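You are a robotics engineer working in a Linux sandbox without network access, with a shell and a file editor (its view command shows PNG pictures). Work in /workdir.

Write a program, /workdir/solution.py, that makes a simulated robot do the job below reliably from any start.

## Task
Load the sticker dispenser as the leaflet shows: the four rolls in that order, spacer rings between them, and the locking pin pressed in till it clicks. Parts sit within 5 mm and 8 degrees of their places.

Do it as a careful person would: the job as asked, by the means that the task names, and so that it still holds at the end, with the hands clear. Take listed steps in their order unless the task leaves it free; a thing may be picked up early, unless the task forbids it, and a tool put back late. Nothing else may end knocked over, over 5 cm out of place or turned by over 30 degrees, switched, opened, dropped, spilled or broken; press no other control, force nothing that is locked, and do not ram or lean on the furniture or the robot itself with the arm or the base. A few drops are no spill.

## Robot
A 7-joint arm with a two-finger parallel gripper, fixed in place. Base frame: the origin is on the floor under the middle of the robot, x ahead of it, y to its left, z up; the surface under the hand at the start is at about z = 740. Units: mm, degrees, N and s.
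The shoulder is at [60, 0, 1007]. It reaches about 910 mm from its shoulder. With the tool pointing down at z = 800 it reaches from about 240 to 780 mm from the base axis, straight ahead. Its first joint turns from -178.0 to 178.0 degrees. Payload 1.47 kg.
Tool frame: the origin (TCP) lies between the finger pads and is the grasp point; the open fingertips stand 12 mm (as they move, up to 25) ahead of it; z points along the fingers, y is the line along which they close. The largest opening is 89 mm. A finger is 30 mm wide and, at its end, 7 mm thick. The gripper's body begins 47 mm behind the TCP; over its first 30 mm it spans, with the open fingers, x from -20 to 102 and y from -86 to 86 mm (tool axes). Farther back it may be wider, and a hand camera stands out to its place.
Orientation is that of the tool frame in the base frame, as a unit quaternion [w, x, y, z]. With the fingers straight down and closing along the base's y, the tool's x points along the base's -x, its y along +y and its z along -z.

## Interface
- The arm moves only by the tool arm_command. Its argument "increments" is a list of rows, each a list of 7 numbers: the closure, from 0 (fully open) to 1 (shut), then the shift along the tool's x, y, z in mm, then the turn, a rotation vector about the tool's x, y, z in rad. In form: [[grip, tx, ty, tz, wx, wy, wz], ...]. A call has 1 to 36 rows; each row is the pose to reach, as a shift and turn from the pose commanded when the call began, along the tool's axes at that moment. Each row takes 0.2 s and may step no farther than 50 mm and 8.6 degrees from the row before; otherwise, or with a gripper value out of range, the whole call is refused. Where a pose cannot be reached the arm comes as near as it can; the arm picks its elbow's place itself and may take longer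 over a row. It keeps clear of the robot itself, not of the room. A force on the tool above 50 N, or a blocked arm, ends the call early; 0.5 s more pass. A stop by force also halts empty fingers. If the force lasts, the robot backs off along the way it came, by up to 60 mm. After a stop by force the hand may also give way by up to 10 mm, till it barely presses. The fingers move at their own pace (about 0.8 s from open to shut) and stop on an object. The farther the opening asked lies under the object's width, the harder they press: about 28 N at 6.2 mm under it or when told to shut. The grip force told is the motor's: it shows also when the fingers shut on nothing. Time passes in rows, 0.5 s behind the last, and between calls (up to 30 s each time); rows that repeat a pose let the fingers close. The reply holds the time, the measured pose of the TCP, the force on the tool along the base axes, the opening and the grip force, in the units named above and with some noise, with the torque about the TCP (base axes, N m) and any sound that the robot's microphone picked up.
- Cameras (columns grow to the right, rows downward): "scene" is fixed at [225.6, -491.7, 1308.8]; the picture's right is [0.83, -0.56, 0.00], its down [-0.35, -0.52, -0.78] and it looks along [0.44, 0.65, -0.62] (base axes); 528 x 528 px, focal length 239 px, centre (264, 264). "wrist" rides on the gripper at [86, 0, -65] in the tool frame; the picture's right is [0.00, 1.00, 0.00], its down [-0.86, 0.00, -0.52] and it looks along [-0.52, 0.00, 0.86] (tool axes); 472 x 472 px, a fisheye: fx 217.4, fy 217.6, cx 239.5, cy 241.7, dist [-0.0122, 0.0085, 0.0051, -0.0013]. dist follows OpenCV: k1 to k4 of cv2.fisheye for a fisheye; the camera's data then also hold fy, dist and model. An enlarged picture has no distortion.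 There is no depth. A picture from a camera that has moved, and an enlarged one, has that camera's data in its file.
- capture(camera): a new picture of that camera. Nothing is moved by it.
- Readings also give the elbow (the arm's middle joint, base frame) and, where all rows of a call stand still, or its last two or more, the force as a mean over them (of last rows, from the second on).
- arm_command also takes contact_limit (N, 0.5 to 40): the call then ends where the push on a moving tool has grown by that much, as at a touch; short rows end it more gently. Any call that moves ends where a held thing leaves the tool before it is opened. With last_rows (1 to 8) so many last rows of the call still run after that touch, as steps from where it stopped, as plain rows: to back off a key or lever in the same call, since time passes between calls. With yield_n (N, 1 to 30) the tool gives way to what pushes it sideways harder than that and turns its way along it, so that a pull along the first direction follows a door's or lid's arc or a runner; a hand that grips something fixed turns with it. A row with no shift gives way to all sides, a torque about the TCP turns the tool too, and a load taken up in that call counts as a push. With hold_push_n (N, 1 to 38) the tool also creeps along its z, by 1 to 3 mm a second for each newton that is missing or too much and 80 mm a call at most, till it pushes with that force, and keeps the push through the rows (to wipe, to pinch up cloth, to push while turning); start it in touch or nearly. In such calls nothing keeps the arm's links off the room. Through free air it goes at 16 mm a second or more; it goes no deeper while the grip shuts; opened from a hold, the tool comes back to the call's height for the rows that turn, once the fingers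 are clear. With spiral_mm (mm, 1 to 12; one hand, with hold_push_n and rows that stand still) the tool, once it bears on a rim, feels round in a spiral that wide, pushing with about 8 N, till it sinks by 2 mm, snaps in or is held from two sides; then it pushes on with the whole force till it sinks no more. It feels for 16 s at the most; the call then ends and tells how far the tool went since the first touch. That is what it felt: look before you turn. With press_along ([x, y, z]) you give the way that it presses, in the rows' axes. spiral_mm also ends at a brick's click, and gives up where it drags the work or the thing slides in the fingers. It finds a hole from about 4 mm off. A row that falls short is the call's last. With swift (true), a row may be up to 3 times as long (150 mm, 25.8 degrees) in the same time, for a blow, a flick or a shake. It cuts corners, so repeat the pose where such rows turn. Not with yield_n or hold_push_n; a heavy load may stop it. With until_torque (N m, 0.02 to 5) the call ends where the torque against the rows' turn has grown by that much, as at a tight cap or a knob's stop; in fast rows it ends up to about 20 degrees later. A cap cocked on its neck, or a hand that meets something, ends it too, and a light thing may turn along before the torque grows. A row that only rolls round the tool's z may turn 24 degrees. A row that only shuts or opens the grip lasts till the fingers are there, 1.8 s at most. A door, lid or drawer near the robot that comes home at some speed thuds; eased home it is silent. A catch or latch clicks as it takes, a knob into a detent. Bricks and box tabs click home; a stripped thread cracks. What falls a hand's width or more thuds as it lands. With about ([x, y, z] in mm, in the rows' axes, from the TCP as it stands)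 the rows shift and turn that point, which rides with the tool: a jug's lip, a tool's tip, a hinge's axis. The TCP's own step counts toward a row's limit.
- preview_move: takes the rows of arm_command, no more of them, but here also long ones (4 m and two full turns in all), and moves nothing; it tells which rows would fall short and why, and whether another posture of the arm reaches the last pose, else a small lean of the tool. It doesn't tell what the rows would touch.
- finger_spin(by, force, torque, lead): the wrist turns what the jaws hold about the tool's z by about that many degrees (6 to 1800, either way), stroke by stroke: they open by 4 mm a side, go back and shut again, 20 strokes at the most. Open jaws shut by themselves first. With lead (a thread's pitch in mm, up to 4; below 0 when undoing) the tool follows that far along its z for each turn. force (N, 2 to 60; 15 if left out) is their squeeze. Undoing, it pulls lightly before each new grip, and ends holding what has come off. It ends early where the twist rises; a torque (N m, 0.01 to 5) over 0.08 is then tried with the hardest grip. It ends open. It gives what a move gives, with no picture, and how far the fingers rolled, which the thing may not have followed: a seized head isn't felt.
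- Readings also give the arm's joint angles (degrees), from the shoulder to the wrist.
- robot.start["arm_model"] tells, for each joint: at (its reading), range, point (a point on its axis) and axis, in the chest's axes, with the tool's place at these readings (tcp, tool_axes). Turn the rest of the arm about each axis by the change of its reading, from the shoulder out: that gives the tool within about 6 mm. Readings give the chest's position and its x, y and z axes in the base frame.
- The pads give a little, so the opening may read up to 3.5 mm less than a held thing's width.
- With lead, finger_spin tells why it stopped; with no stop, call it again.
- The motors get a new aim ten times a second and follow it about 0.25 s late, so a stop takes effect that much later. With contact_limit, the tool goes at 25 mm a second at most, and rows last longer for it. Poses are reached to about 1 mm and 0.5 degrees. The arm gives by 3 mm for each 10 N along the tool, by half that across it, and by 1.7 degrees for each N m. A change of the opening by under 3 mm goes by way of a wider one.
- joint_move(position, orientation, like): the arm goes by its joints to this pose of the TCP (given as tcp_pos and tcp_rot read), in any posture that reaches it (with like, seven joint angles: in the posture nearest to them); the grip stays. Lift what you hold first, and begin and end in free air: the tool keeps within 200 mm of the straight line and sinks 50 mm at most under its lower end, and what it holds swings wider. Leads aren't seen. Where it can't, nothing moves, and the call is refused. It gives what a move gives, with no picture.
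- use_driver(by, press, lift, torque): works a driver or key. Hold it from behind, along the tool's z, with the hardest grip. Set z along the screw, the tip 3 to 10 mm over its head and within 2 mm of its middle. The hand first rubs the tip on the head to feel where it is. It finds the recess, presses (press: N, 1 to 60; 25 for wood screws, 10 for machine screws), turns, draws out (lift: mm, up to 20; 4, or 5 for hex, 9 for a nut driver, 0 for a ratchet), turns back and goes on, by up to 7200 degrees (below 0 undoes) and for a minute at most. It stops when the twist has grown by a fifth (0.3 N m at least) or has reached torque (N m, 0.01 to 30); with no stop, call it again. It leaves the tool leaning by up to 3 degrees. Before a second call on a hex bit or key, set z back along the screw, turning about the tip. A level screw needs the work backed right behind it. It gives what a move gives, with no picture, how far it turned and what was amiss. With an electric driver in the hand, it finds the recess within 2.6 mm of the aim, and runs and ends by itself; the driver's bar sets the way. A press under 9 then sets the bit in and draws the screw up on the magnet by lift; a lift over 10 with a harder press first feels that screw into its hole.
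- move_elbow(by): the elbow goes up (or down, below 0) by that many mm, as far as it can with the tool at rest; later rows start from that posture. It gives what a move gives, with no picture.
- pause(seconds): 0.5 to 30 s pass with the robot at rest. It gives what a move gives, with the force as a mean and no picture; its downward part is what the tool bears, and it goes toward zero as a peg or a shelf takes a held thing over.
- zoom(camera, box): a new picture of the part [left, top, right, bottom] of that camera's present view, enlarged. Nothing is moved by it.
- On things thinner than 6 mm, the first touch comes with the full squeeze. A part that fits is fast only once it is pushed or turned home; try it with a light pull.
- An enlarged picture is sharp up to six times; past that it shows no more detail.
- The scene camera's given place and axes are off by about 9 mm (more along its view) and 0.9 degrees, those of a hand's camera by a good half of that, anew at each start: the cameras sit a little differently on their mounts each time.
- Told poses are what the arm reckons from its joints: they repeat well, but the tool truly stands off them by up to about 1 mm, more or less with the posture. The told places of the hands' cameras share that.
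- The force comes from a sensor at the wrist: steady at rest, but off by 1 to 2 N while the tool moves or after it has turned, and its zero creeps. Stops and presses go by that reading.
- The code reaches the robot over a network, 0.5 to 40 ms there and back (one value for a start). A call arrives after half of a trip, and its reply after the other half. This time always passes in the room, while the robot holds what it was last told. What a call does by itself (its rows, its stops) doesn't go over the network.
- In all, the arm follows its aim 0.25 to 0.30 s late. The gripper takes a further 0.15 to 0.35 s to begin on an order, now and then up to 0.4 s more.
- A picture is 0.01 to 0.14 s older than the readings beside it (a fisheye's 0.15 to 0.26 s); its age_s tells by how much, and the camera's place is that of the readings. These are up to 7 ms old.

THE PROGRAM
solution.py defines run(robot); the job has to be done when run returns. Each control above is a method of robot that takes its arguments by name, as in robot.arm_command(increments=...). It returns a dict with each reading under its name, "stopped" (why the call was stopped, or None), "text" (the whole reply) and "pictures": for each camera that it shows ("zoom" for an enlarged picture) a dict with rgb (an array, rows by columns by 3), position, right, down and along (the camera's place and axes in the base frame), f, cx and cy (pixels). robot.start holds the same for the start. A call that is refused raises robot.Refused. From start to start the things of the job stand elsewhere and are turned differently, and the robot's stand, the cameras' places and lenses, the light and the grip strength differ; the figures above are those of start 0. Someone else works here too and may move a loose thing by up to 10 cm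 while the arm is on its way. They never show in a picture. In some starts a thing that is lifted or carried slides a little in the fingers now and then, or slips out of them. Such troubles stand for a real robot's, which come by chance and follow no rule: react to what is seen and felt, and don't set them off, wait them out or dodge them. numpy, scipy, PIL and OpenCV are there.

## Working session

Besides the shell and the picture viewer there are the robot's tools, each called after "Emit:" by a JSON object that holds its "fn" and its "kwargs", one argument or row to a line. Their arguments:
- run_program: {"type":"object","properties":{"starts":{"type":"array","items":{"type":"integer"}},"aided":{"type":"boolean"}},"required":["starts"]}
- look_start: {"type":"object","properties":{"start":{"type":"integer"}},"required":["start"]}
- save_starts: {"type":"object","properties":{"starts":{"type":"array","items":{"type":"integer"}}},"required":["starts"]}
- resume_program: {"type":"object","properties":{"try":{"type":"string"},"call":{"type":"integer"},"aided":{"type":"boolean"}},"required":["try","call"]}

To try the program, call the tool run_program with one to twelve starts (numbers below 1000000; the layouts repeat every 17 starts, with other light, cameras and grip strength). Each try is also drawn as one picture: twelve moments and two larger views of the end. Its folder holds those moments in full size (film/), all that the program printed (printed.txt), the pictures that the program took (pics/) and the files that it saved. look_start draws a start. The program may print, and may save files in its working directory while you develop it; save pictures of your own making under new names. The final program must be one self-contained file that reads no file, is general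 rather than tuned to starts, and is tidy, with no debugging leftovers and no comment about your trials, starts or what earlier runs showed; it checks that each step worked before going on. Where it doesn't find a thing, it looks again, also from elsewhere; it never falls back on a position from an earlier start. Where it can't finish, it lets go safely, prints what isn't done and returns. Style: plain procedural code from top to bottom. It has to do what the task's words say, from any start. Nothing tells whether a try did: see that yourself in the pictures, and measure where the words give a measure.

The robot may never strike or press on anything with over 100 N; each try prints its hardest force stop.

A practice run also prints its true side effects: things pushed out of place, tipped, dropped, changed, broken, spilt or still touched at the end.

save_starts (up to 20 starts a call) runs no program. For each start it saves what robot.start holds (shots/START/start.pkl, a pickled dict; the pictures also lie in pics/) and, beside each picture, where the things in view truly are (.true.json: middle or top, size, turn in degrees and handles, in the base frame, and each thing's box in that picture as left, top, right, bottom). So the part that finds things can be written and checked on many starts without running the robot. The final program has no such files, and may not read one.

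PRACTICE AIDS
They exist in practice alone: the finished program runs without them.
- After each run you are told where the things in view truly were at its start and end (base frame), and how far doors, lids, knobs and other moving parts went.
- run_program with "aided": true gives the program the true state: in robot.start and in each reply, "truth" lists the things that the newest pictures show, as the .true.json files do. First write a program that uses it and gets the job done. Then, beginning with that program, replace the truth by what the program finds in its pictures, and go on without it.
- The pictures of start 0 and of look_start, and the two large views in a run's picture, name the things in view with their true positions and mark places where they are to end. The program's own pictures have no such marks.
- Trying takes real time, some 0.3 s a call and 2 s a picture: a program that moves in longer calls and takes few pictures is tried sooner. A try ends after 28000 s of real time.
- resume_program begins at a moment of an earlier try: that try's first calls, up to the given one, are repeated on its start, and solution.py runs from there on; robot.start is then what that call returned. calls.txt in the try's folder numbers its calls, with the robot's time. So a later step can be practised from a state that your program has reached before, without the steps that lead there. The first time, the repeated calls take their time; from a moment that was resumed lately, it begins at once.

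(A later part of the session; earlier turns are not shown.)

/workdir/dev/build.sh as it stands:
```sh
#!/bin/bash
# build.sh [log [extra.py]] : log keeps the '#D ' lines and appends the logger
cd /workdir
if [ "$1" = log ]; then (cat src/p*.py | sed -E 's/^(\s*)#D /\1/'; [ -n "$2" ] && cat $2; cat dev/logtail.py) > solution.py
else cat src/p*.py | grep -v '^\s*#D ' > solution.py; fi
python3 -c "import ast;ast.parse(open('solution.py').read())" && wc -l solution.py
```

View /tmp/m148.png

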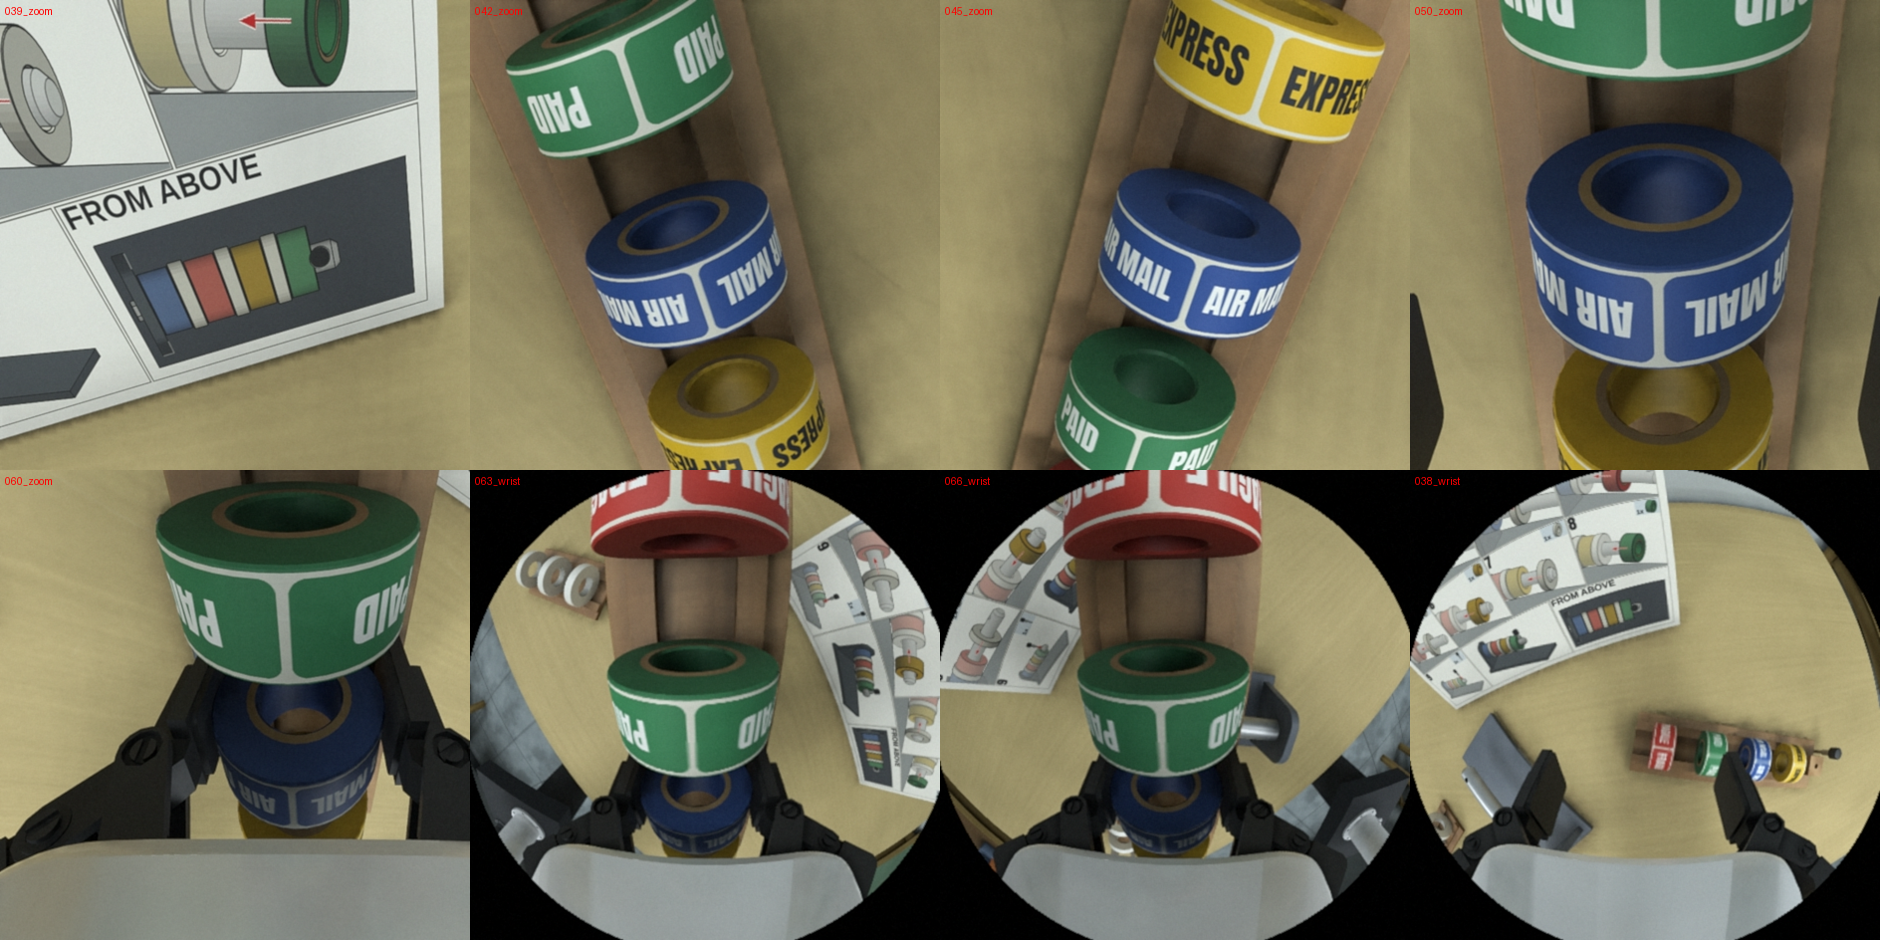

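```bash
cd /workdir && sed -n 900,1330p solution.py
```

```text
    try:
        note(arm["robot"].joint_move(position=pose[:3, 3].tolist(), orientation=[w, x, y, z],
                                     like=[float(polar(pose)[0]), -15, 0, 110, 0, 45, 0]))
    except arm["robot"].Refused:
        return
    arm["aim"] = pose if apart(pose, arm["tool"]) < 2 else arm["tool"]


def travel(goal):
    """Swing to the goal, and keep the elbow up; if it has gone far round, unfold the arm first, high over the table."""
    if abs(arm["joints"][2]) > 75:
        high = survey_pose(polar(arm["aim"])[0])
        send(plan_travel(high))
        if arm["tool"][2, 3] > high[2, 3] - 40:
            unfold(high)
    rest(plan_travel(goal))
    if abs(arm["joints"][2]) > 30:
        note(arm["robot"].move_elbow(by=200))
        rest([arm["aim"]])


def look_from(eye, spin=0, pitch=0):
    """Bring the camera to the eye's place, or as near to it as reach and room allow."""
    azimuth, radius = bearing(eye - SHOULDER), np.linalg.norm((eye - SHOULDER)[:2])
    for inward, tilt in product(range(0, 400, 20), sorted((0, 12, 24, 36), key=lambda tilt: abs(tilt - pitch))):
        pose = from_polar(azimuth, max(radius, 380) - inward, eye[2], spin, 0, 0, 0) @ frame(turn(Y * tilt))
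        pose = shifted(pose, -pose[:3, :3] @ world["mount"][:3, 3])
        pose[2, 3] = max(pose[2, 3], world["table"] + TRAVEL_HEIGHT)
        if reachable(pose) and clearance(pose, arm["opening"], held=arm["held"]) > 15:
            return travel(pose)
    raise Trouble("there is no place to look from")


def look_at(point, spin, pitch=0, away=250):
    """Bring the point into the middle of the picture."""
    look_from(point + away * turn(Z * (bearing(point - SHOULDER) + spin)) @ turn(Y * (31 - pitch)) @ Z, spin, pitch)


def snapshot():
    return make_view(arm["robot"].capture(camera="wrist")["pictures"]["wrist"], arm["opening"])


def close_up(point, radius):
    """An enlarged picture of what lies within the radius round the point."""
    lens = world["lens"] | {"tool": arm["tool"]}
    limits = np.array(lens["image"].shape[1::-1])
    half = np.clip(lens["f"] * np.arctan(radius * pixels_per_mm(lens, point) / lens["f"]), 40, limits.min() / 2 - 1)
    middle = np.clip(project(lens, point), half, limits - half)
    corners = [int(value) for value in (*(middle - half), *(middle + half))]
    return make_view(arm["robot"].zoom(camera="wrist", box=corners)["pictures"]["zoom"], arm["opening"])


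# ---------------------------------------------------------------- getting to know the table

def begin(robot):
    arm.clear()
    world.clear()
    arm.update(robot=robot, grip=0.0, held=None)
    note(robot.start)
    picture = robot.start["pictures"]["wrist"]
    mount = inverse(arm["tool"]) @ camera_pose(picture)
    world.update({"told mount": mount, "mount": mount, "table": 740.0, "places": {}, "loaded": {}, "failed grips": [],
                  "at the rod": None, "dispenser in doubt": False})
    world["lens"] = make_view(picture, arm["opening"])


def survey(attempt=0):
    """Pictures of the whole table; each further attempt looks from other places."""
    azimuths = np.arange(-80, 50, 30) + (0, 15, -15)[attempt % 3]
    views = []
    for azimuth in azimuths[::1 if polar(arm["aim"])[0] < azimuths.mean() else -1]:
        travel(survey_pose(azimuth, attempt))
        views.append(snapshot())
    if "table colour" not in world:
        learn_table_colour(np.vstack([view["image"] for view in views]))
    map_table(views)
    return views


def set_dispenser(pose):
    """Note where the dispenser stands; what is on its rod goes with it."""
    world["places"]["dispenser"] = pose
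    for name, x in world["loaded"].items():
        world["places"][name] = on_rod(x)


def on_rod(x):
    return world["places"]["dispenser"] @ frame(place=(x, 0, ROD_HEIGHT))


def calibrate():
    """Look at the dispenser from several sides to learn how the camera really sits on the hand."""
    pose, views, told = world["places"]["dispenser"], [], world["mount"]
    middle = pose[:3, 3] + 40 * Z
    for spin, pitch in (100, 0), (0, 0), (0, 36), (-70, 24), (-100, 0):
        look_at(middle, spin, pitch, 260)
        views.append(close_up(middle, 155))
    pose = refine(SHAPES["dispenser"], shifted(pose, Z * (world["table"] - pose[2, 3])), views,
                  (25, 18, 12, 8, 5, 3, 2, 1.5, 1, 1), (10, 10, 0.3, 0, 0, 3), calibrate=True)
    shares = [support(SHAPES["dispenser"], pose, [view]) for view in views]
    if min(shares) < 0.5:
        world["mount"] = told
        raise Trouble("the looks at the dispenser do not agree")
    set_dispenser(pose)


def read_leaflet(views):
    """The parts in the order in which they go on the rod."""
    for side in 0, -90, 90:
        leaflet = world["places"]["leaflet"]
        panel = apply(leaflet, 126 * X + 47 * SHEET_UP)
        look_from(panel + leaflet[:3, :3] @ [side, -150, 250], 0, 36)
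        views = views + [snapshot()]
        leaflet = refine(SHAPES["leaflet"], leaflet, nearest_views(views, panel, 3), (12, 8, 5, 3, 2),
                         (10, 10, 3, 0, 0, 3), solids_of("dispenser"))
        world["places"]["leaflet"] = leaflet
        order, clearness = read_order(leaflet, close_up(panel, 90))
        if clearness > 0.5:
            return [order[0], "ring 1", order[1], "ring 2", order[2], "ring 3", order[3]]
    raise Trouble("the leaflet cannot be read")


def get_bearings():
    """Find the leaflet, the dispenser and the parts; give the parts' order."""
    for attempt in range(4):
        try:
            world["places"].clear()
            views = survey(attempt)
            for name, search in ("leaflet", search_leaflet), ("dispenser", search_dispenser):
                share, pose = search(views)
                if share < 0.3:
                    raise Trouble(f"the {name} is not in sight")
                world["places"][name] = pose
            calibrate()
            order = read_leaflet(views)
            place_discs(order, views, [])
            return order
        except Trouble as trouble:
            print("Looking again:", trouble)
    raise Trouble("the dispenser and its leaflet were not found")


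def place_discs(names, views, ruled_out):
    """Note the likeliest places of the discs that are not yet on the rod; of the rings, the nearest to it goes first."""
    for kind in {kind_of(name) for name in names if name not in world["loaded"]}:
        wanted = [name for name in names if kind_of(name) == kind and name not in world["loaded"]]
        found = [pose for score, pose in search_discs(kind, views)
                 if score > 0.2 and all(kind != other or distance(pose, wrong) > 15 for other, wrong in ruled_out)]
        found = sorted(found[:len(wanted)], key=lambda pose: distance(pose, on_rod(ROD_TIP)))
        world["places"] = others_than(*wanted) | dict(zip(wanted, found))


def held_solids():
    return placed(shape_of(arm["held"][0])["faces"], arm["tool"] @ arm["held"][1]) if arm["held"] else []


def check_dispenser(views):
    """Refit the dispenser where it was last seen; tell whether the newest view still shows it about there."""
    shape, pose = SHAPES["dispenser"], world["places"]["dispenser"]
    others = solids_of("leaflet", *world["loaded"]) + held_solids()
    guesses = [pose, sweep(shape, [pose], [8 * pose[:3, 0], 5 * pose[:3, 1]], 1.5, views, others)[0][1]]
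    fit = best_fit(shape, guesses, views, (4, 3, 2, 1.5, 1), (4, 4, 0, 0, 0, 2), others, enough=0.2)[1]
    share = support(shape, fit, views[-1:], others, 0.02)
    if share > 0.5:
        set_dispenser(fit)
        world["dispenser in doubt"] = False
    return share > 0.5


def look_round(point):
    """Wide pictures of what stands round a point, from two sides."""
    views = []
    for spin in (-50, 50)[::1 if polar(arm["aim"])[3] < 0 else -1]:
        look_at(point, spin, 12, 260)
        views.append(snapshot())
        views[-1]["hand"] += held_solids()
    return views


def find_dispenser():
    """Search for a dispenser that has been moved: round its last place and, if the hand is empty, over the whole table."""
    world["dispenser in doubt"] = True
    move(lifted(arm["aim"]))
    for attempt in range(1 if arm["held"] else 4):
        share, pose = search_dispenser(survey(attempt) if attempt else look_round(on_rod(0)[:3, 3] - 35 * Z))
        if share > 0.3:
            set_dispenser(shifted(pose, Z * (world["table"] - pose[2, 3])))
            look_at(pose[:3, 3] + 40 * Z, 0, 24, 260)
            if check_dispenser([close_up(pose[:3, 3] + 40 * Z, 155)]):
                return
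    raise Trouble("the dispenser is not where it was")


def settled(kind, pose):
    """A disc that lies nearly flat on the table or the plate lies quite flat on it."""
    for ground in world["table"], world["table"] + PLATE[2]:
        sunk = ground + SHAPES[kind]["half"] - pose[2, 3]
        if abs(pose[2, 0]) > 0.995 and abs(sunk) < 2.5:
            return along(np.sign(pose[2, 0]) * Z, pose[:3, 3] + sunk * Z)
    return along(pose[:3, 0], pose[:3, 3])


def look_at_disc(name):
    """Look at both faces of a disc where it was last seen, and in doubt from more sides; give its pose if it is there."""
    kind, pose, others = kind_of(name), world["places"][name], solids_of(*others_than(name))
    views, axis = [], heading(bearing(pose[:, 0]))
    for attempt in range(3):
        middle = pose[:3, 3]
        for side in sorted((-axis, axis), key=lambda side: side @ (pose - arm["aim"])[:3, 3]):
            look_from(middle + 215 * Z + 105 * side, np.clip(wrap(bearing(side) - bearing(middle - SHOULDER)), -60, 60))
            views.append(close_up(middle, 65))
        share, pose = fit_disc(kind, middle, 20, views, others)
        if share < 0.65:
            leaning = fit_disc(kind, middle, 20, views, others, (15, 30, 45, 60, 75))
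            share, pose = leaning if leaning[0] > share + 0.05 else (share, pose)
        score = rate(SHAPES[kind], pose, np.zeros((1, 3)), views, 3, others)[0]
        if share < 0.25 or score < 0.25:
            return None
        faces_seen = abs(pose[:3, 0] @ axis) > 0.8 or abs(pose[2, 0]) > 0.5 or kind == "ring" or attempt
        if share > 0.6 - 0.07 * attempt and np.linalg.norm(pose[:3, 3] - middle) < 20 and faces_seen:
            pose = settled(kind, pose)
            return pose if kind == "ring" else turn_core_forward(pose, views, others)
        axis = turn(Z * 90 / (attempt + 1)) @ axis
    return None


def find_disc(name, order):
    """Look where the disc was last seen, and failing that over the whole table."""
    ruled_out = []
    for attempt in range(6):
        if name in world["places"]:
            pose = look_at_disc(name)
            if pose is not None:
                world["places"][name] = pose
                return
            ruled_out.append((kind_of(name), world["places"].pop(name)))
        views = survey(attempt)
        place_discs(order, views, ruled_out)
        place_cradles(views)
    raise Lost(f"the part '{name}' is not to be found")


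def look_at_pin(place, span):
    """Look closely round a place from three sides; give the pin's pose if it is there."""
    for _ in range(2):
        views = []
        for spin in (-110, 0, 110)[::1 if polar(arm["aim"])[3] < 0 else -1]:
            look_at(place, spin)
            views.append(close_up(place, span + 35))
        if "cradle" in world["places"]:
            cradle, others = world["places"]["cradle"], solids_of(*others_than("cradle", "pin"))
            share, fit = slide_cradle("cradle", cradle, 30, views, others)
            world["places"]["cradle"] = fit if share > 0.2 else cradle
        share, pose = fit_pin(place, span, views, solids_of(*others_than("pin")))
        if share > 0.4 and np.linalg.norm((pose[:3, 3] - place)[:2]) < 35:
            return pose
        if share < 0.25:
            return None
        place, span = pose[:3, 3], 30
    return None


def find_pin():
    """Look where the pin was last seen, and failing that at the black spots on the table and on the dispenser's plate."""
    last = world["places"].pop("pin", None)
    pose = None if last is None else look_at_pin(last[:3, 3], 40)
    for attempt in range(3):
        if pose is not None:
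            world["places"]["pin"] = pose
            return
        views = survey(attempt)
        place_cradles(views)
        spots = [(place + 30 * Z, 45) for place in search_pin(views)]
        plate = [(apply(world["places"]["dispenser"], (x, 0, 20)), 80) for x in (70, -50)]
        for place, span in spots[:1] + plate[:1] + spots[1:] + plate[1:]:
            pose = look_at_pin(place, span)
            if pose is not None:
                break
    if pose is None:
        raise Lost("the pin is not to be found")
    world["places"]["pin"] = pose


# ---------------------------------------------------------------- gripping and putting down
# A seat is the pose of a part in the tool frame.

def seat_at(angle, x, z, shift=0.0, askew=0.0):
    """The part's axis runs at the angle from the tool's x toward its z, and passes (x, z) at shift from its middle.

    askew turns the axis out of the pads' plane; at 90 the pads close on a disc's faces.
    """
    rotation = turn(-Y * angle) @ turn(Z * askew) @ turn(X * (180 if abs(wrap(angle)) < 90 else 0))
    return frame(rotation, (x, 0, z)) @ frame(place=-shift * X)


def is_square(seat):
    return abs(seat[1, 0]) < 0.15


def width_of(name, seat):
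    """How wide the part is where it comes between the pads."""
    x, y, z = apply(seat, shape_of(name)["points"]).T
    return 2 * abs(y[(abs(x) < 16) & (z < 26)]).max()


def working_seats(name):
    """Seats from which a part can go straight to the rod, each with its cost.

    A disc's leading face stands clear of the fingers, so that it can be pushed up to its neighbour.
    """
    if name != "pin":
        return [(depth + 0.7 * abs(pitch) + 9 * (side == 0), seat_at(side + pitch, 0, depth, 16.5 - shape_of(name)["half"]))
                for side, pitch, depth in product((0, 180), (0, 6, -6, 12, 18, 24, 30), (2, 6, 10))]
    upright = [(depth + pitch, seat_at(90 + pitch, 0, depth)) for pitch in (0, 10, 20, 30) for depth in (8, 13)]
    points = (0, 12), (-4, 15), (0, 19), (-7, 18), (-7, 20), (-3, 21), (6, 20), (-10, 15)
    return upright + [(30 + z - x / 2 + 1.2 * abs(angle - 42), seat_at(angle, x, z))
                      for angle in (42, 32, 52, 20, 0) for x, z in points]


def other_seats(name):
    """Seats that serve to fetch a part from where it lies awkwardly, each with its cost."""
    if name != "pin":
        across = [(z - x / 2, seat_at(angle, x, z)) for angle in range(-215, 145, 15)
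                  for x, z in ((0, 4), (0, 11), (-6, 10), (-10, 10), (-11, 13), (-11, 17), (0, 17))]
        return across + [(z / 2 + abs(x) + abs(off), seat_at(0, x, z, askew=side + off))
                         for side, off, x, z in product((90, -90), (0, 25, -25), (0, 10, -10), (20, 32))]
    holds = [(0, 0, 0), (4, -9, 0), (18, 28, 0), (22, 38, 0), (40, 45, 0), (45, 52, 0)]
    holds += [(abs(askew) / 2, 0, askew) for askew in (25, -25, 45, -45)]
    return [(cost + z, seat_at(angle, x, z, shift, askew)) for cost, shift, askew in holds
            for angle in (0, 20, -20, 35, -35, 180, 200, 160, 215, 145) for x, z in ((0, 15), (0, 19), (0, 21), (-6, 20))]


def poses_along(start, shifts):
    way = [shifted(start, shift) for shift in shifts + [shifts[-1] + 60 * Z]]
    return (pose for a, b in zip([start] + way, way) for pose in line(a, b, 10))


def plan_exits(name, obstacles):
    """The ways, as shifts, that take a part into the open: straight up, or else first out from under something.

    Those with room to spare come first.
    """
    shape, pose, exits = shape_of(name), world["places"][name], []

    def is_free(shifts, things, least):
        return all(room_for(shape, at, things) > least for at in poses_along(pose, shifts) if distance(at, pose) > 5)

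    for least in 1.5, min(0, room_for(shape, pose, obstacles)) - 0.7:
        if is_free([55 * Z], others_than(name, "cradle", "tray"), max(least, 2 * least)):
            return exits + [[55 * Z]]
        found = []
        for rise, direction in product((30, 3), map(heading, range(0, 360, 30))):
            detours = ([rise * Z, rise * Z + length * direction, 55 * Z + length * direction] for length in (20, 45, 75, 110))
            found += islice((shifts for shifts in detours if is_free(shifts, obstacles, least)), 1)
        exits += sorted(found, key=lambda shifts: np.linalg.norm(shifts[-1]) - 2 * shifts[0][2])
    return exits


def plan_approach(grasp, openings, obstacles, spare):
    """The first opening at which the hand can come to a grasp, and whether it comes along its fingers; or None."""
    for opening, backward in product(openings, (True, False)):
        if all(clearance(at, opening, obstacles) > least and reachable(at, spare)
               for at, least in zip(way_out(grasp, backward), (1.2, 1.5, 3, 6, 10))):
            return {"opening": opening, "backward": backward}
    return None


def plan_grip(name, seats, serves, obstacles, exits, spare):
    """The plainest free grip on a part whose seat serves for what comes next, or None; best with play round the fingers."""
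    shape, pose = shape_of(name), world["places"][name]
    ends = [pose] + ([pose @ frame(turn(Z * 180))] if kind_of(name) == "ring" else [])
    rolled = [end @ frame(turn(X * roll)) for end in ends for roll in range(0, 360, 6)]
    outward, choices, served, tight = unit((pose[:3, 3] - SHOULDER) * [1, 1, 0]), [], {}, None
    for (k, (cost, seat)), part in product(enumerate(seats), rolled):
        grasp = part @ inverse(seat)
        lean, skew = np.degrees([np.arccos(np.clip(-grasp[2, 2], -1, 1)), abs(grasp[2, 1])])
        if lean < 62 and skew < 20:
            choices.append((cost + lean / 2 + skew - grasp[:3, 0] @ outward, k, part, grasp))
    standing = name != "pin" and abs(pose[2, 0]) < 0.2
    floor = pose[2, 3] - shape["radius"] + 6.2 if standing else world["table"] + 1.2
    widths = [width_of(name, seat) for _, seat in seats]
    for cost, k, part, grasp in sorted(choices, key=lambda choice: choice[0]):
        if tight and cost > tight["cost"] + 15:
            break
        seat, width = seats[k][1], widths[k]
        if (served.get(k) is False or (hand_shape(round(width))["points"] @ grasp[2, :3]).min() + grasp[2, 3] < floor
                or any(apart(grasp, failed) < 20 for failed in world["failed grips"])
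                or clearance(grasp, width, obstacles) < 1.2):
            continue
        approach = plan_approach(grasp, (width + 17,) if tight else (width + 17, width + 7), obstacles, spare)
        if approach and k not in served:
            served[k] = serves(seat) is not None
        for shifts in exits if approach and served[k] else ():
            if not shifts or all(clearance(at, width, obstacles) > 0.5 and reachable(at, 0) for at in poses_along(grasp, shifts)):
                tight = approach | {"part": part, "seat": seat, "exit": shifts, "cost": cost}
                if approach["opening"] > width + 10:
                    return tight
                break
    return tight


def choose_grip(name, plan_use):
    """A grip that leads straight to the rod, else one to put the part down better, else any."""
    for obstacles in others_than(name), others_than(name, "cradle", "tray"):
        exits = plan_exits(name, obstacles)
        if not exits:
            continue

        def best(seats, serves, spare):
            return plan_grip(name, seats, serves, obstacles, exits, spare)

        grip = (best(working_seats(name), lambda seat: plan_use(seat, 14), 14)
                or best(working_seats(name), lambda seat: plan_use(seat, 3), 2))
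        if grip:
            return grip
        grip = best(other_seats(name), lambda seat: True, 0)
        if grip:
            return best(other_seats(name), lambda seat: plan_laying(name, seat, (0,)), 2) or grip
    world["failed grips"].clear()
    raise Trouble(f"there is no way to grip the part '{name}'")


def realigned(pose, fit):
    """The fitted pose with the first pose's turn about the part's own axis."""
    return frame(turn_onto(pose[:3, 0], fit[:3, 0]) @ pose[:3, :3], fit[:3, 3])


def glance_at(name, pose):
    """The part's pose, put right along the line on which the fingers close; None if it is no longer about there."""
    shape, others, across = shape_of(name), solids_of(*others_than(name)), arm["tool"][:3, 1] * [1, 1, 0]
    view = close_up(apply(pose, shape["points"].mean(0)), 48)
```

```bash
cd /workdir && sed -n 1330,1740p solution.py
```

```text
    view = close_up(apply(pose, shape["points"].mean(0)), 48)
    guesses = [pose, sweep(shape, [pose], [8 * X, 8 * Y], 2, [view], others)[0][1]]
    share, fit = best_fit(shape, guesses, [view], (3, 2, 1.5, 1), (4, 4, 0.6, 1, 1, 3), others, enough=0.4)
    shift = (fit - pose)[:3, 3]
    sideways = across * (shift @ across)
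    return shifted(pose, sideways) if share > 0.36 and np.linalg.norm(shift - sideways) < 7.5 else None


def give_up_grip(name, grip, why):
    """Leave the part where it is, and remember not to try the same grip again."""
    arm["held"] = None
    world["places"][name] = grip["part"]
    world["failed grips"].append(grip["part"] @ inverse(grip["seat"]))
    set_opening(grip["opening"])
    raise Trouble(f"{why} the part '{name}'")


def close_on(name, grip):
    """Bring the fingers round a part, looking again on the way, and close them."""
    pose, hand, width = grip["part"], inverse(grip["seat"]), width_of(name, grip["seat"])
    way = way_out(pose @ hand, grip["backward"])
    travel(way[-1])
    set_opening(grip["opening"])
    move(way[-2], 30)
    pose = glance_at(name, pose)
    if pose is None:
        give_up_grip(name, grip, "the last look does not show")
    way = way_out(pose @ hand, grip["backward"])
    move(between(way[0], way[-2], 0.9))
    arm["way out"] = way[-2]
    if not feel(way[0], 4):
        give_up_grip(name, grip, "something is in the fingers' way to")
    set_opening(0)
    arm["least opening"] = width - 4.5 if is_square(grip["seat"]) else 2
    if not arm["least opening"] < arm["opening"] < width + 2.5:
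        give_up_grip(name, grip, "the fingers did not close well on")
    arm["held"] = name, grip["seat"]
    arm["sliding axes"] = turn_onto(Z, -arm["tool"][2, :3] * [1, 0, 1])
    del world["places"][name]


def pick_up(name, plan_use):
    grip = choose_grip(name, plan_use)
    close_on(name, grip)
    grasp = arm["aim"]
    if not all(feel(shifted(grasp, shift), 3.5) for shift in grip["exit"]):
        feel(grasp, 3.5)
        give_up_grip(name, grip, "something holds back")
    del arm["way out"]


def check_held(others=()):
    """See how the part sits in the fingers now.

    It is likeliest to sit as gripped or to have slid down; a turn between the pads has to fit clearly better.
    """
    name, axes = arm["held"][0], arm["tool"][:3, :3] @ arm["sliding axes"]
    shape, pose = shape_of(name), arm["tool"] @ arm["held"][1]
    view, best, seen = close_up(apply(pose, shape["points"].mean(0)), 48), 0.4, None
    for swing, span, firmness in (0, 0, 6), (24, 13, 1), (90, 22, 1):
        turned = [frame(turn(axes[:, 1] * angle) @ pose[:3, :3], pose[:3, 3]) for angle in range(-swing, swing + 1, 6)]
        rough = sweep(shape, turned, [(span + 0.1) * axes[:, 0], max(span, 13) * axes[:, 2]], 2, [view], others, 4)
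        share, fit = best_fit(shape, [pose] + [guess for _, guess in rough], [view], (3, 2, 1.5, 1, 1),
                              (3 / firmness, 1, 3, 0.7, 4 / firmness, 0.7), others, axes)
        if share > best + 0.05:
            best, seen = share, fit
        if swing and seen is not None:
            arm["held"] = name, inverse(arm["tool"]) @ realigned(pose, seen)
            return True
    return False


def let_go():
    """Open the fingers by enough, and draw them back."""
    arm["held"] = None
    set_opening(arm["opening"] + 17)
    follow(way_out(arm["aim"])[3:])
    set_opening(FULL_OPENING)


def bare_spot():
    """A place on the table with room round it, at a handy distance and not far from the hand."""
    radius = np.linalg.norm((GRID - SHOULDER)[..., :2], axis=-1)
    errand = np.linalg.norm((GRID - arm["aim"][:3, 3])[..., :2], axis=-1)
    merit = np.minimum(world["room"], 140) - 0.06 * errand - np.maximum(abs(radius - 480) - 90, 0)
    return GRID[np.unravel_index(merit.argmax(), merit.shape)] + Z * world["table"]


def plan_laying(name, seat, tilts):
    """The tool's pose that rests the part on bare table with its axis at one of the tilts, or None."""
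    shape, spot, width = shape_of(name), bare_spot(), width_of(name, seat)
    for tilt, angle in product(tilts, (90, -90, 60, -60, 30, -30, 120, -120, 0, 150, -150, 180)):
        part = frame(turn(Z * (bearing(spot - SHOULDER) + angle)) @ turn(Y * tilt), spot)
        tool = shifted(part, Z * (shape["half"] if tilt else shape["radius"])) @ inverse(seat)
        way = way_out(tool) + [lifted(tool)]
        if (tool[2, 2] < -0.45 and clearance(tool, width, others_than(name)) > 1
                and all(reachable(pose, 10) and clearance(pose, width + 17, others_than(name)) > 1 for pose in way[1:])):
            return tool
    return None


def lay_down():
    """Put the held part down on bare table, if possible so that it is easy to grip anew."""
    name, seat = arm["held"]
    tool = plan_laying(name, seat, (0,) if name == "pin" else (0, 90, -90))
    if tool is None:
        spot = bare_spot()
        tool = frame(turn(Z * bearing(spot - SHOULDER)) @ turn(X * 180), spot + 20 * Z)
    travel(lifted(tool, CARRY_HEIGHT))
    move(shifted(tool, 45 * Z))
    feel(shifted(tool, -3 * Z), 3, 2.5)
    world["places"][name] = arm["tool"] @ seat
    let_go()


def recover():
    """Rise clear of the work, and open the fingers if they are empty."""
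    if not arm["held"] and arm["grip"] == 1:
        set_opening(arm["opening"] + 25)
    if arm["aim"][2, 3] < world["table"] + TRAVEL_HEIGHT - 5:
        back = arm.pop("way out", None)
        if back is not None and distance(back, arm["aim"]) < 65:
            send(line(arm["aim"], back, 15))
        send(line(arm["aim"], lifted(arm["aim"]), 15))
    if not arm["held"] and arm["grip"] > 0:
        set_opening(FULL_OPENING)


# ---------------------------------------------------------------- rolls and rings onto the rod

def entry_of(name):
    return ROD_TIP + shape_of(name)["half"] + 12


def rod_pose(seat, x, roll):
    """The tool's pose with a disc at x on the rod."""
    return on_rod(x) @ frame(turn(X * roll)) @ inverse(seat)


def plan_threading(name, x, seat, spare):
    """The least roll about the rod at which the hand can push the disc to x, or nearly, and how far; or None."""
    opening = 2 * shape_of(name)["radius"] + 17
    leaflet = {"leaflet": world["places"]["leaflet"]}
    work = {key: world["places"][key] for key in ("dispenser", *world["loaded"])}
    for roll in (0, 8, -8, 16, -16, 24, -24, 32, -32) if is_square(seat) else ():
        start, stop = rod_pose(seat, entry_of(name), roll), None
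        if start[2, 2] > -0.7 or not reachable(shifted(start, 50 * Z), spare):
            continue
        for at in [*np.arange(entry_of(name), x + 12, -10), *np.arange(x + 12, x - 1, -1.5)]:
            way = way_out(rod_pose(seat, at, roll))
            if (clearance(way[0], opening, work) < 1.5 or not all(
                    reachable(pose, spare) and clearance(pose, opening, leaflet) > 8 + spare / 2 for pose in way[::2])):
                break
            stop = at
        if stop is not None and stop <= x + 12:
            return roll, stop
    return None


def thread_disc(name, x):
    """Carry the held disc to the rod's tip, line it up by sight and push it on; tell whether its seat allowed that."""
    entry = entry_of(name)
    for _ in range(3):
        threading = plan_threading(name, x, arm["held"][1], 0)
        if threading is None:
            return False
        travel(shifted(rod_pose(arm["held"][1], entry, threading[0]), 52 * Z))
        above = close_up(apply(on_rod(25), -40 * Z), 125)
        if check_dispenser([above]):
            break
        find_dispenser()
    threading = check_held() and plan_threading(name, x, arm["held"][1], 0)
    if not threading:
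        return False
    roll, stop = threading
    world["at the rod"] = name
    move(shifted(rod_pose(arm["held"][1], entry, roll), 45 * Z))
    if not feel(rod_pose(arm["held"][1], entry, roll), 8):
        raise Trouble("the way to the rod's tip is blocked")
    if not (check_held(solids_of("dispenser")) and check_dispenser([above, close_up(on_rod(30)[:3, 3], 90)])):
        raise Trouble(f"the part '{name}' is not lined up with the rod")
    start, end = (rod_pose(arm["held"][1], at, roll) for at in (entry, stop - 1))
    move(start)
    if stop - 1 + ease_in(end, -on_rod(0)[:3, 0], 8) > ROD_TIP - shape_of(name)["half"] - 7:
        feel(start, 8, tries=3)
        raise Trouble(f"the part '{name}' does not go on the rod")
    let_go()
    return True


def place_on_rod(name, x, view):
    """Where on the rod, from x out, the picture shows the disc; None if it does not."""
    shape, others = shape_of(name), solids_of(*others_than(name))
    pose = shifted(on_rod((x + ROD_TIP) / 2), -1.3 * Z)
    guesses = [shifted(on_rod(x), -1.3 * Z), sweep(shape, [pose], [((ROD_TIP - x) / 2 + 4) * pose[:3, 0]], 2, [view], others)[0][1]]
    share, fit = best_fit(shape, guesses, [view], (3, 2, 1.5, 1), (3, 1, 0.3, 0, 1.5, 1.5), others, pose[:3, :3], 0.4)
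    score = rate(shape, fit, np.zeros((1, 3)), [view], 2, others)[0]
    place = (inverse(on_rod(0)) @ fit)[:3, 3]
    return place[0] if share > 0.55 and score > 0.38 and place[0] > x - 5 and np.linalg.norm(place[1:]) < 5 else None


def view_rod(x, turned):
    """A picture of the rod round x, from its tip's side or turned from there, that shows the dispenser in its place."""
    for _ in range(3):
        middle, side = on_rod(x)[:3, 3], bearing(on_rod(0)[:, 0]) + turned
        look_from(middle + 170 * Z + 110 * heading(side), np.clip(wrap(side - bearing(middle - SHOULDER)), -120, 120))
        view = close_up(middle, 125)
        if check_dispenser([view]):
            return view
        find_dispenser()
    raise Trouble("the rod cannot be seen")


def look_at_rod(name, x):
    """The disc's place on the rod, or None if it is not seen there from any side."""
    places = (place_on_rod(name, x, view_rod((x + ROD_TIP) / 2, turned)) for turned in (0, 50, -50))
    return next((place for place in places if place is not None), None)


def push_home(name, at, x):
    """Grip a disc that hangs short of its place on the rod, and slide it there."""
    world["places"][name] = shifted(on_rod(at), -1.3 * Z)
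    grip = plan_grip(name, working_seats(name), lambda seat: plan_threading(name, x, seat, 0), others_than(name), [[]], 0)
    if grip is None:
        raise Trouble(f"the part '{name}' cannot be gripped on the rod")
    close_on(name, grip)
    ease_in(shifted(arm["aim"], (x - 1 - at) * on_rod(0)[:3, 0]), -on_rod(0)[:3, 0], 4)
    let_go()


def regroup(name, mishaps):
    """Get ready for another try; after every second mishap, start afresh with the part and the dispenser."""
    recover()
    if world["dispenser in doubt"] or mishaps and mishaps % 2 == 0:
        if arm["held"]:
            lay_down()
        else:
            world["places"].pop(name, None)
        view_rod(0, 0)


def load_disc(name, x, order):
    """A disc may stay a little short of its place where the next one will push it on."""
    slack = 2.5 if name == order[-1] else 14
    for mishaps in range(14):
        try:
            regroup(name, mishaps)
            for _ in range(4):
                if not arm["held"] and world["at the rod"] == name:
                    at = look_at_rod(name, x)
                    if at is not None and at < x + slack:
                        world["loaded"][name] = x
                        return set_dispenser(world["places"]["dispenser"])
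                    if at is not None:
                        slack += 0.6
                        push_home(name, at, x)
                        continue
                    world["at the rod"] = None
                if not arm["held"]:
                    find_disc(name, order)
                    pick_up(name, lambda seat, spare: plan_threading(name, x, seat, spare))
                if not thread_disc(name, x):
                    lay_down()
        except Trouble as trouble:
            print("Trying again:", trouble)
    raise Lost(f"the part '{name}' is not on the rod")


def places_on_rod(order):
    widths = np.array([12.0 if kind_of(name) == "ring" else 25.0 for name in order])
    return dict(zip(order, ROD_ROOT + np.cumsum(widths) - widths / 2))


# ---------------------------------------------------------------- the pin

def pin_in_hole(depth, spin=0):
    """The pin's pose with its tip that deep in the rod's hole."""
    return on_rod(ROD_HOLE) @ frame(turn(Z * spin) @ turn(Y * 90), Z * (ROD_RADIUS + PIN_TIP - depth))


def plan_pinning(seat, spare):
    """The turn about the hole at which the hand can start the pin in it, the camera best toward the rod's tip; or None."""
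    def camera_side(spin):
        return abs(bearing((inverse(on_rod(ROD_HOLE)) @ pin_in_hole(0, spin) @ inverse(seat) @ world["mount"])[:3, 3]))

    if not is_square(seat) or apply(inverse(seat), hand_corners(18)[0])[:, 0].min() > HEAD_HALF - 6:
        return None
    for spin in sorted(range(0, 360, 12), key=camera_side):
        way = way_out(pin_in_hole(PIN_START, spin) @ inverse(seat))
        way.append(shifted(way[0], (PIN_START + 45) * Z))
        if all(reachable(pose, spare) and clearance(pose, 36, others_than("pin")) > 3 + spare / 4 for pose in way):
            return spin
    return None


def start_pin():
    """Carry the held pin over the hole, line it up by sight and ease it in; tell whether its seat allowed that."""
    for _ in range(3):
        spin = plan_pinning(arm["held"][1], 0)
        if spin is None:
            return False
        travel(pin_in_hole(-45, spin) @ inverse(arm["held"][1]))
        above = close_up(apply(on_rod(40), -30 * Z), 110)
        if check_dispenser([above]):
            break
        find_dispenser()
    spin = plan_pinning(arm["held"][1], 0) if check_held() else None
    if spin is None:
        return False
    world["at the rod"] = "pin"
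    move(pin_in_hole(-22, spin) @ inverse(arm["held"][1]))
    if not feel(pin_in_hole(-8, spin) @ inverse(arm["held"][1]), 5, 2.5):
        raise Trouble("the way to the hole is blocked")
    if not (check_held() and check_dispenser([above, close_up(pin_in_hole(PIN_TIP)[:3, 3], 45)])):
        raise Trouble("the pin is not lined up with the hole")
    sight = unit((camera_of(arm) - pin_in_hole(0))[:3, 3] * [1, 1, 0])
    for toward, beside in (0, 0), (1.6, 0), (-1.6, 0), (3.2, 0), (-3.2, 0), (0, 1.6), (0, -1.6):
        hand = inverse(arm["held"][1])
        start, end = (shifted(pin_in_hole(depth, spin) @ hand, toward * sight + beside * np.cross(Z, sight))
                      for depth in (-4, PIN_START))
        move(start, 5)
        left = ease_in(end, -Z, 4)
        if left < 5:
            let_go()
            return True
        move(shifted(arm["aim"], (PIN_START + 4 - left) * Z), 5)
    raise Trouble("the pin does not go into its hole")


def pressing_pose(depth):
    """The tool's pose with the shut fingertips on the head of the pin at that depth."""
    top = apply(pin_in_hole(depth), -HEAD_HALF * X)
    azimuth, toward_tip = bearing(top - SHOULDER), bearing(on_rod(0)[:, 0])
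    for lean, turned in product((0, 8, 16, 24), (60, -60, 90, -90, 30, -30, 0, 120, -120)):
        rotation = from_polar(azimuth, 0, 0, wrap(toward_tip + turned - azimuth), 0, -lean, 0)[:3, :3]
        tips = box((-12, 12), (-7, 7), (tip_reach(0),)) @ rotation.T
        pose = frame(rotation, top - tips[tips[:, 2] < tips[:, 2].min() + 1].mean(0))
        if all(reachable(at, 8) and clearance(at, 0, others_than("pin")) > 6 for at in (shifted(pose, h * Z) for h in (-8, 50))):
            return pose
    raise Trouble("the pin's head is out of reach")


def press_pin():
    """Press on the pin's head with the shut fingertips till it clicks; tell whether it was there to be pressed home."""
    view_rod(ROD_HOLE, 0)
    home, arm["clicked"] = pressing_pose(PIN_HOME), False
    travel(shifted(home, 55 * Z))
    set_opening(0)
    for force in 14, 22, 32:
        move(shifted(home, 28 * Z))
        feel(shifted(home, -min(0.7 * force, 16) * Z), force, 1.5, 1)
        short = (arm["tool"] - home)[2, 3]
        if arm["clicked"] or short < -3 or short < 1.5 and force > 20:
            move(shifted(home, 55 * Z))
            return arm["clicked"] or short >= -3
    raise Trouble("the pin did not click home")


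def load_pin():
    for mishaps in range(14):
        try:
            regroup("pin", mishaps)
            for _ in range(4):
                if not arm["held"] and world["at the rod"] == "pin":
                    if press_pin():
                        return
                    world["at the rod"] = None
                    raise Trouble("the pin is not in its hole")
                if not arm["held"]:
                    find_pin()
                    pick_up("pin", plan_pinning)
                if not start_pin():
                    lay_down()
        except Trouble as trouble:
            print("Trying again:", trouble)
    raise Lost("the pin is not home")


# ---------------------------------------------------------------- the job

def stand_down():
    """Put down what is still held, and leave the hand well clear."""
    for _ in range(3):
        try:
            recover()
            if arm["held"]:
                lay_down()
            return move(lifted(arm["aim"], TRAVEL_HEIGHT + 70))
        except (Trouble, arm["robot"].Refused) as trouble:
            print("While clearing the hand:", trouble)


def run(robot):
    begin(robot)
    missing = ["the rolls", "the spacer rings", "pin"]
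    try:
        unfold(survey_pose(-80 if polar(arm["aim"])[0] < -20 else 40))
        order = get_bearings()
        missing = order + ["pin"]
        for name, x in places_on_rod(order).items():
            load_disc(name, x, order)
            missing.remove(name)
        load_pin()
        print("Done:", ", ".join(order), "and the pin are in place.")
    except (Lost, Trouble, robot.Refused) as trouble:
        print(f"Not done: {trouble}. Still to be put on: {', '.join(missing)}.")
    stand_down()
```

```bash
cd /workdir && cp solution.py dev/solution_030.py && cp -r src dev/src_030 && cat dev/logtail.py && ls dev && ls runs | tail -60 | tr '\n' ' ' && dev/build.sh log
```

```text
# ---- dev logging
import pickle as _pk, sys as _sys, time as _time, traceback as _tb
_LOG=[]; _TXT=[]; _N=[0]; _TAG=['']; _TRUTH=[None]
def dbg(*a):
    _TXT.append('[%d] '%_N[0]+' '.join(np.array2string(x,precision=2,suppress_small=True) if isinstance(x,np.ndarray) else ('%.2f'%x if isinstance(x,float) else str(x)) for x in a))
_print=print
def print(*a):
    dbg('PRINT',*a)
    if '_inject' not in globals(): _print(*a)
class _Proxy:
    def __init__(s,r): s.r=r; s.start=r.start; s.Refused=r.Refused; _TRUTH[0]=r.start.get('truth')
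    def __getattr__(s,n):
        def f(**kw):
            fr=_sys._getframe(1); names=[]
            while fr and len(names)<7 and fr.f_code.co_name!='run': names.append(fr.f_code.co_name); fr=fr.f_back
            if n=='arm_command' and '_inject' in globals(): kw=_inject(kw)
            rep=getattr(s.r,n)(**kw); _N[0]+=1
            if rep.get('truth'): _TRUTH[0]=rep['truth']
            e={k:v for k,v in rep.items() if k not in('pictures','text')}
            e.update(n=_N[0],call=n,stack=names,tag=_TAG[0],pics={k:{a:b for a,b in p.items() if a!='rgb'} for k,p in rep.get('pictures',{}).items()},opening=arm.get('opening'),mount=world.get('mount'),places=dict(world.get('places',{})),table=world.get('table'),held=arm.get('held'),kw=kw)
            _LOG.append(e)
            if 'tcp_pos' in rep: dbg(n,'<'.join(names[1:5]),len(kw.get('increments',[])),rep['tcp_pos'],'F',rep['wrist_force'],'w',rep['grip_width'],'J',[round(j) for j in rep['joint angles']],rep.get('heard') or '',(rep['stopped'] or '')[:90])
            else: dbg(n,'<'.join(names[1:5]))
            return rep
        return f
_run=run
def run(robot):
    t0=_time.process_time()
    try: _run(_Proxy(robot))
    except Exception: _TXT.append(_tb.format_exc()); _print(_tb.format_exc()[-600:])
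    finally:
        _TXT.append('cpu %.1f'%(_time.process_time()-t0))
        _pk.dump({'log':_LOG,'told':world.get('told mount'),'table colour':world.get('table colour'),'start':{k:v for k,v in robot.start.items() if k!='pictures'}},open('log2.pkl','wb')); open('mylog.txt','w').write('\n'.join(_TXT)+'\n')
b.py
build.sh
col.py
collect.py
discfits.pkl
drop.py
drops.py
droptest.py
ed.py
geo.py
geo1.py
geo2.py
inject.py
lib0.py
logtail.py
meas.py
mont.py
mounts.pkl
moved.py
off.py
par1.pkl
pinfits.pkl
refit.py
rep.py
shift.py
solution_027.py
solution_030.py
src_024
src_027
src_030
src_ctx2
src_ctx4
src_ctx5
stats.py
t_col.py
tr.py
trouble.py
util.py
023_start75 023_start81 023_start83 023_start84 024_start100 024_start86 024_start90 024_start92 024_start93 024_start94 024_start95 024_start96 024_start97 024_start99 025_start102 025_start103 025_start110 025_start111 026_start112 026_start113 026_start114 026_start115 027_start120 027_start121 027_start122 027_start123 027_start124 027_start125 027_start126 027_start127 027_start128 027_start129 027_start130 027_start131 028_start132 028_start133 028_start134 028_start135 028_start136 028_start137 028_start138 028_start139 028_start140 028_start141 028_start142 028_start143 029_start134 029_start143 030_start144 030_start145 030_start146 030_start147 030_start148 030_start149 030_start150 030_start151 030_start152 030_start153 030_start154 030_start155 1789 solution.py
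```

Emit:
{"fn": "run_program", "kwargs": {
  "starts": [148]
}}

```text
start 148: the program ran to its end; ended at 1299 s after 602 calls; force stops 0; side effects: none; picture: runs/031_start148/film.png
truly, at the start (base frame, mm): sticker dispenser middle [580.0, -381.0, 794.0], turned -8.0 degrees; blue sticker roll middle [340.0, -625.0, 775.0], turned 116.0 degrees; spacer ring middle [705.0, -71.0, 777.0], turned -9.0 degrees; red sticker roll middle [448.0, -573.0, 775.0], turned 116.0 degrees; spacer ring middle [697.0, -126.0, 777.0], turned -9.0 degrees; yellow sticker roll middle [286.0, -651.0, 775.0], turned 116.0 degrees; spacer ring middle [688.0, -180.0, 777.0], turned -9.0 degrees; green sticker roll middle [394.0, -599.0, 775.0], turned 116.0 degrees; locking pin middle [224.0, -705.0, 771.0], turned 14.0 degrees
truly, at the end (base frame, mm): sticker dispenser middle [580.0, -381.0, 794.0], turned -8.0 degrees; blue sticker roll middle [492.0, -368.0, 814.0], turned -98.0 degrees; spacer ring middle [583.0, -382.0, 814.0], turned -98.0 degrees; red sticker roll middle [528.0, -374.0, 814.0], turned -98.0 degrees; spacer ring middle [546.0, -376.0, 814.0], turned -98.0 degrees; yellow sticker roll middle [565.0, -379.0, 814.0], turned -98.0 degrees; spacer ring middle [510.0, -371.0, 814.0], turned -98.0 degrees; green sticker roll middle [602.0, -384.0, 814.0], turned -98.0 degrees; locking pin middle [205.0, -827.0, 747.0], turned -6.0 degrees; roll cradle middle [349.0, -624.0, 759.0], turned -155.0 degrees
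Trying again: the part 'blue' has slipped out of the fingers
Trying again: something is in the fingers' way to the part 'pin'
Trying again: something is in the fingers' way to the part 'pin'
Trying again: something is in the fingers' way to the part 'pin'
Trying again: something is in the fingers' way to the part 'pin'
Trying again: something is in the fingers' way to the part 'pin'
Trying again: there is no way to grip the part 'pin'
Trying again: something is in the fingers' way to the part 'pin'
Trying again: something is in the fingers' way to the part 'pin'
Trying again: something is in the fingers' way to the part 'pin'
Trying again: something is in the fingers' way to the part 'pin'
Trying again: there is no way to grip the part 'pin'
Trying again: something is in the fingers' way to the part 'pin'
Trying again: something is in the fingers' way to the part 'pin'
Trying again: something is in the fingers' way to the part 'pin'
Not done: the pin is not home. Still to be put on: pin.
```

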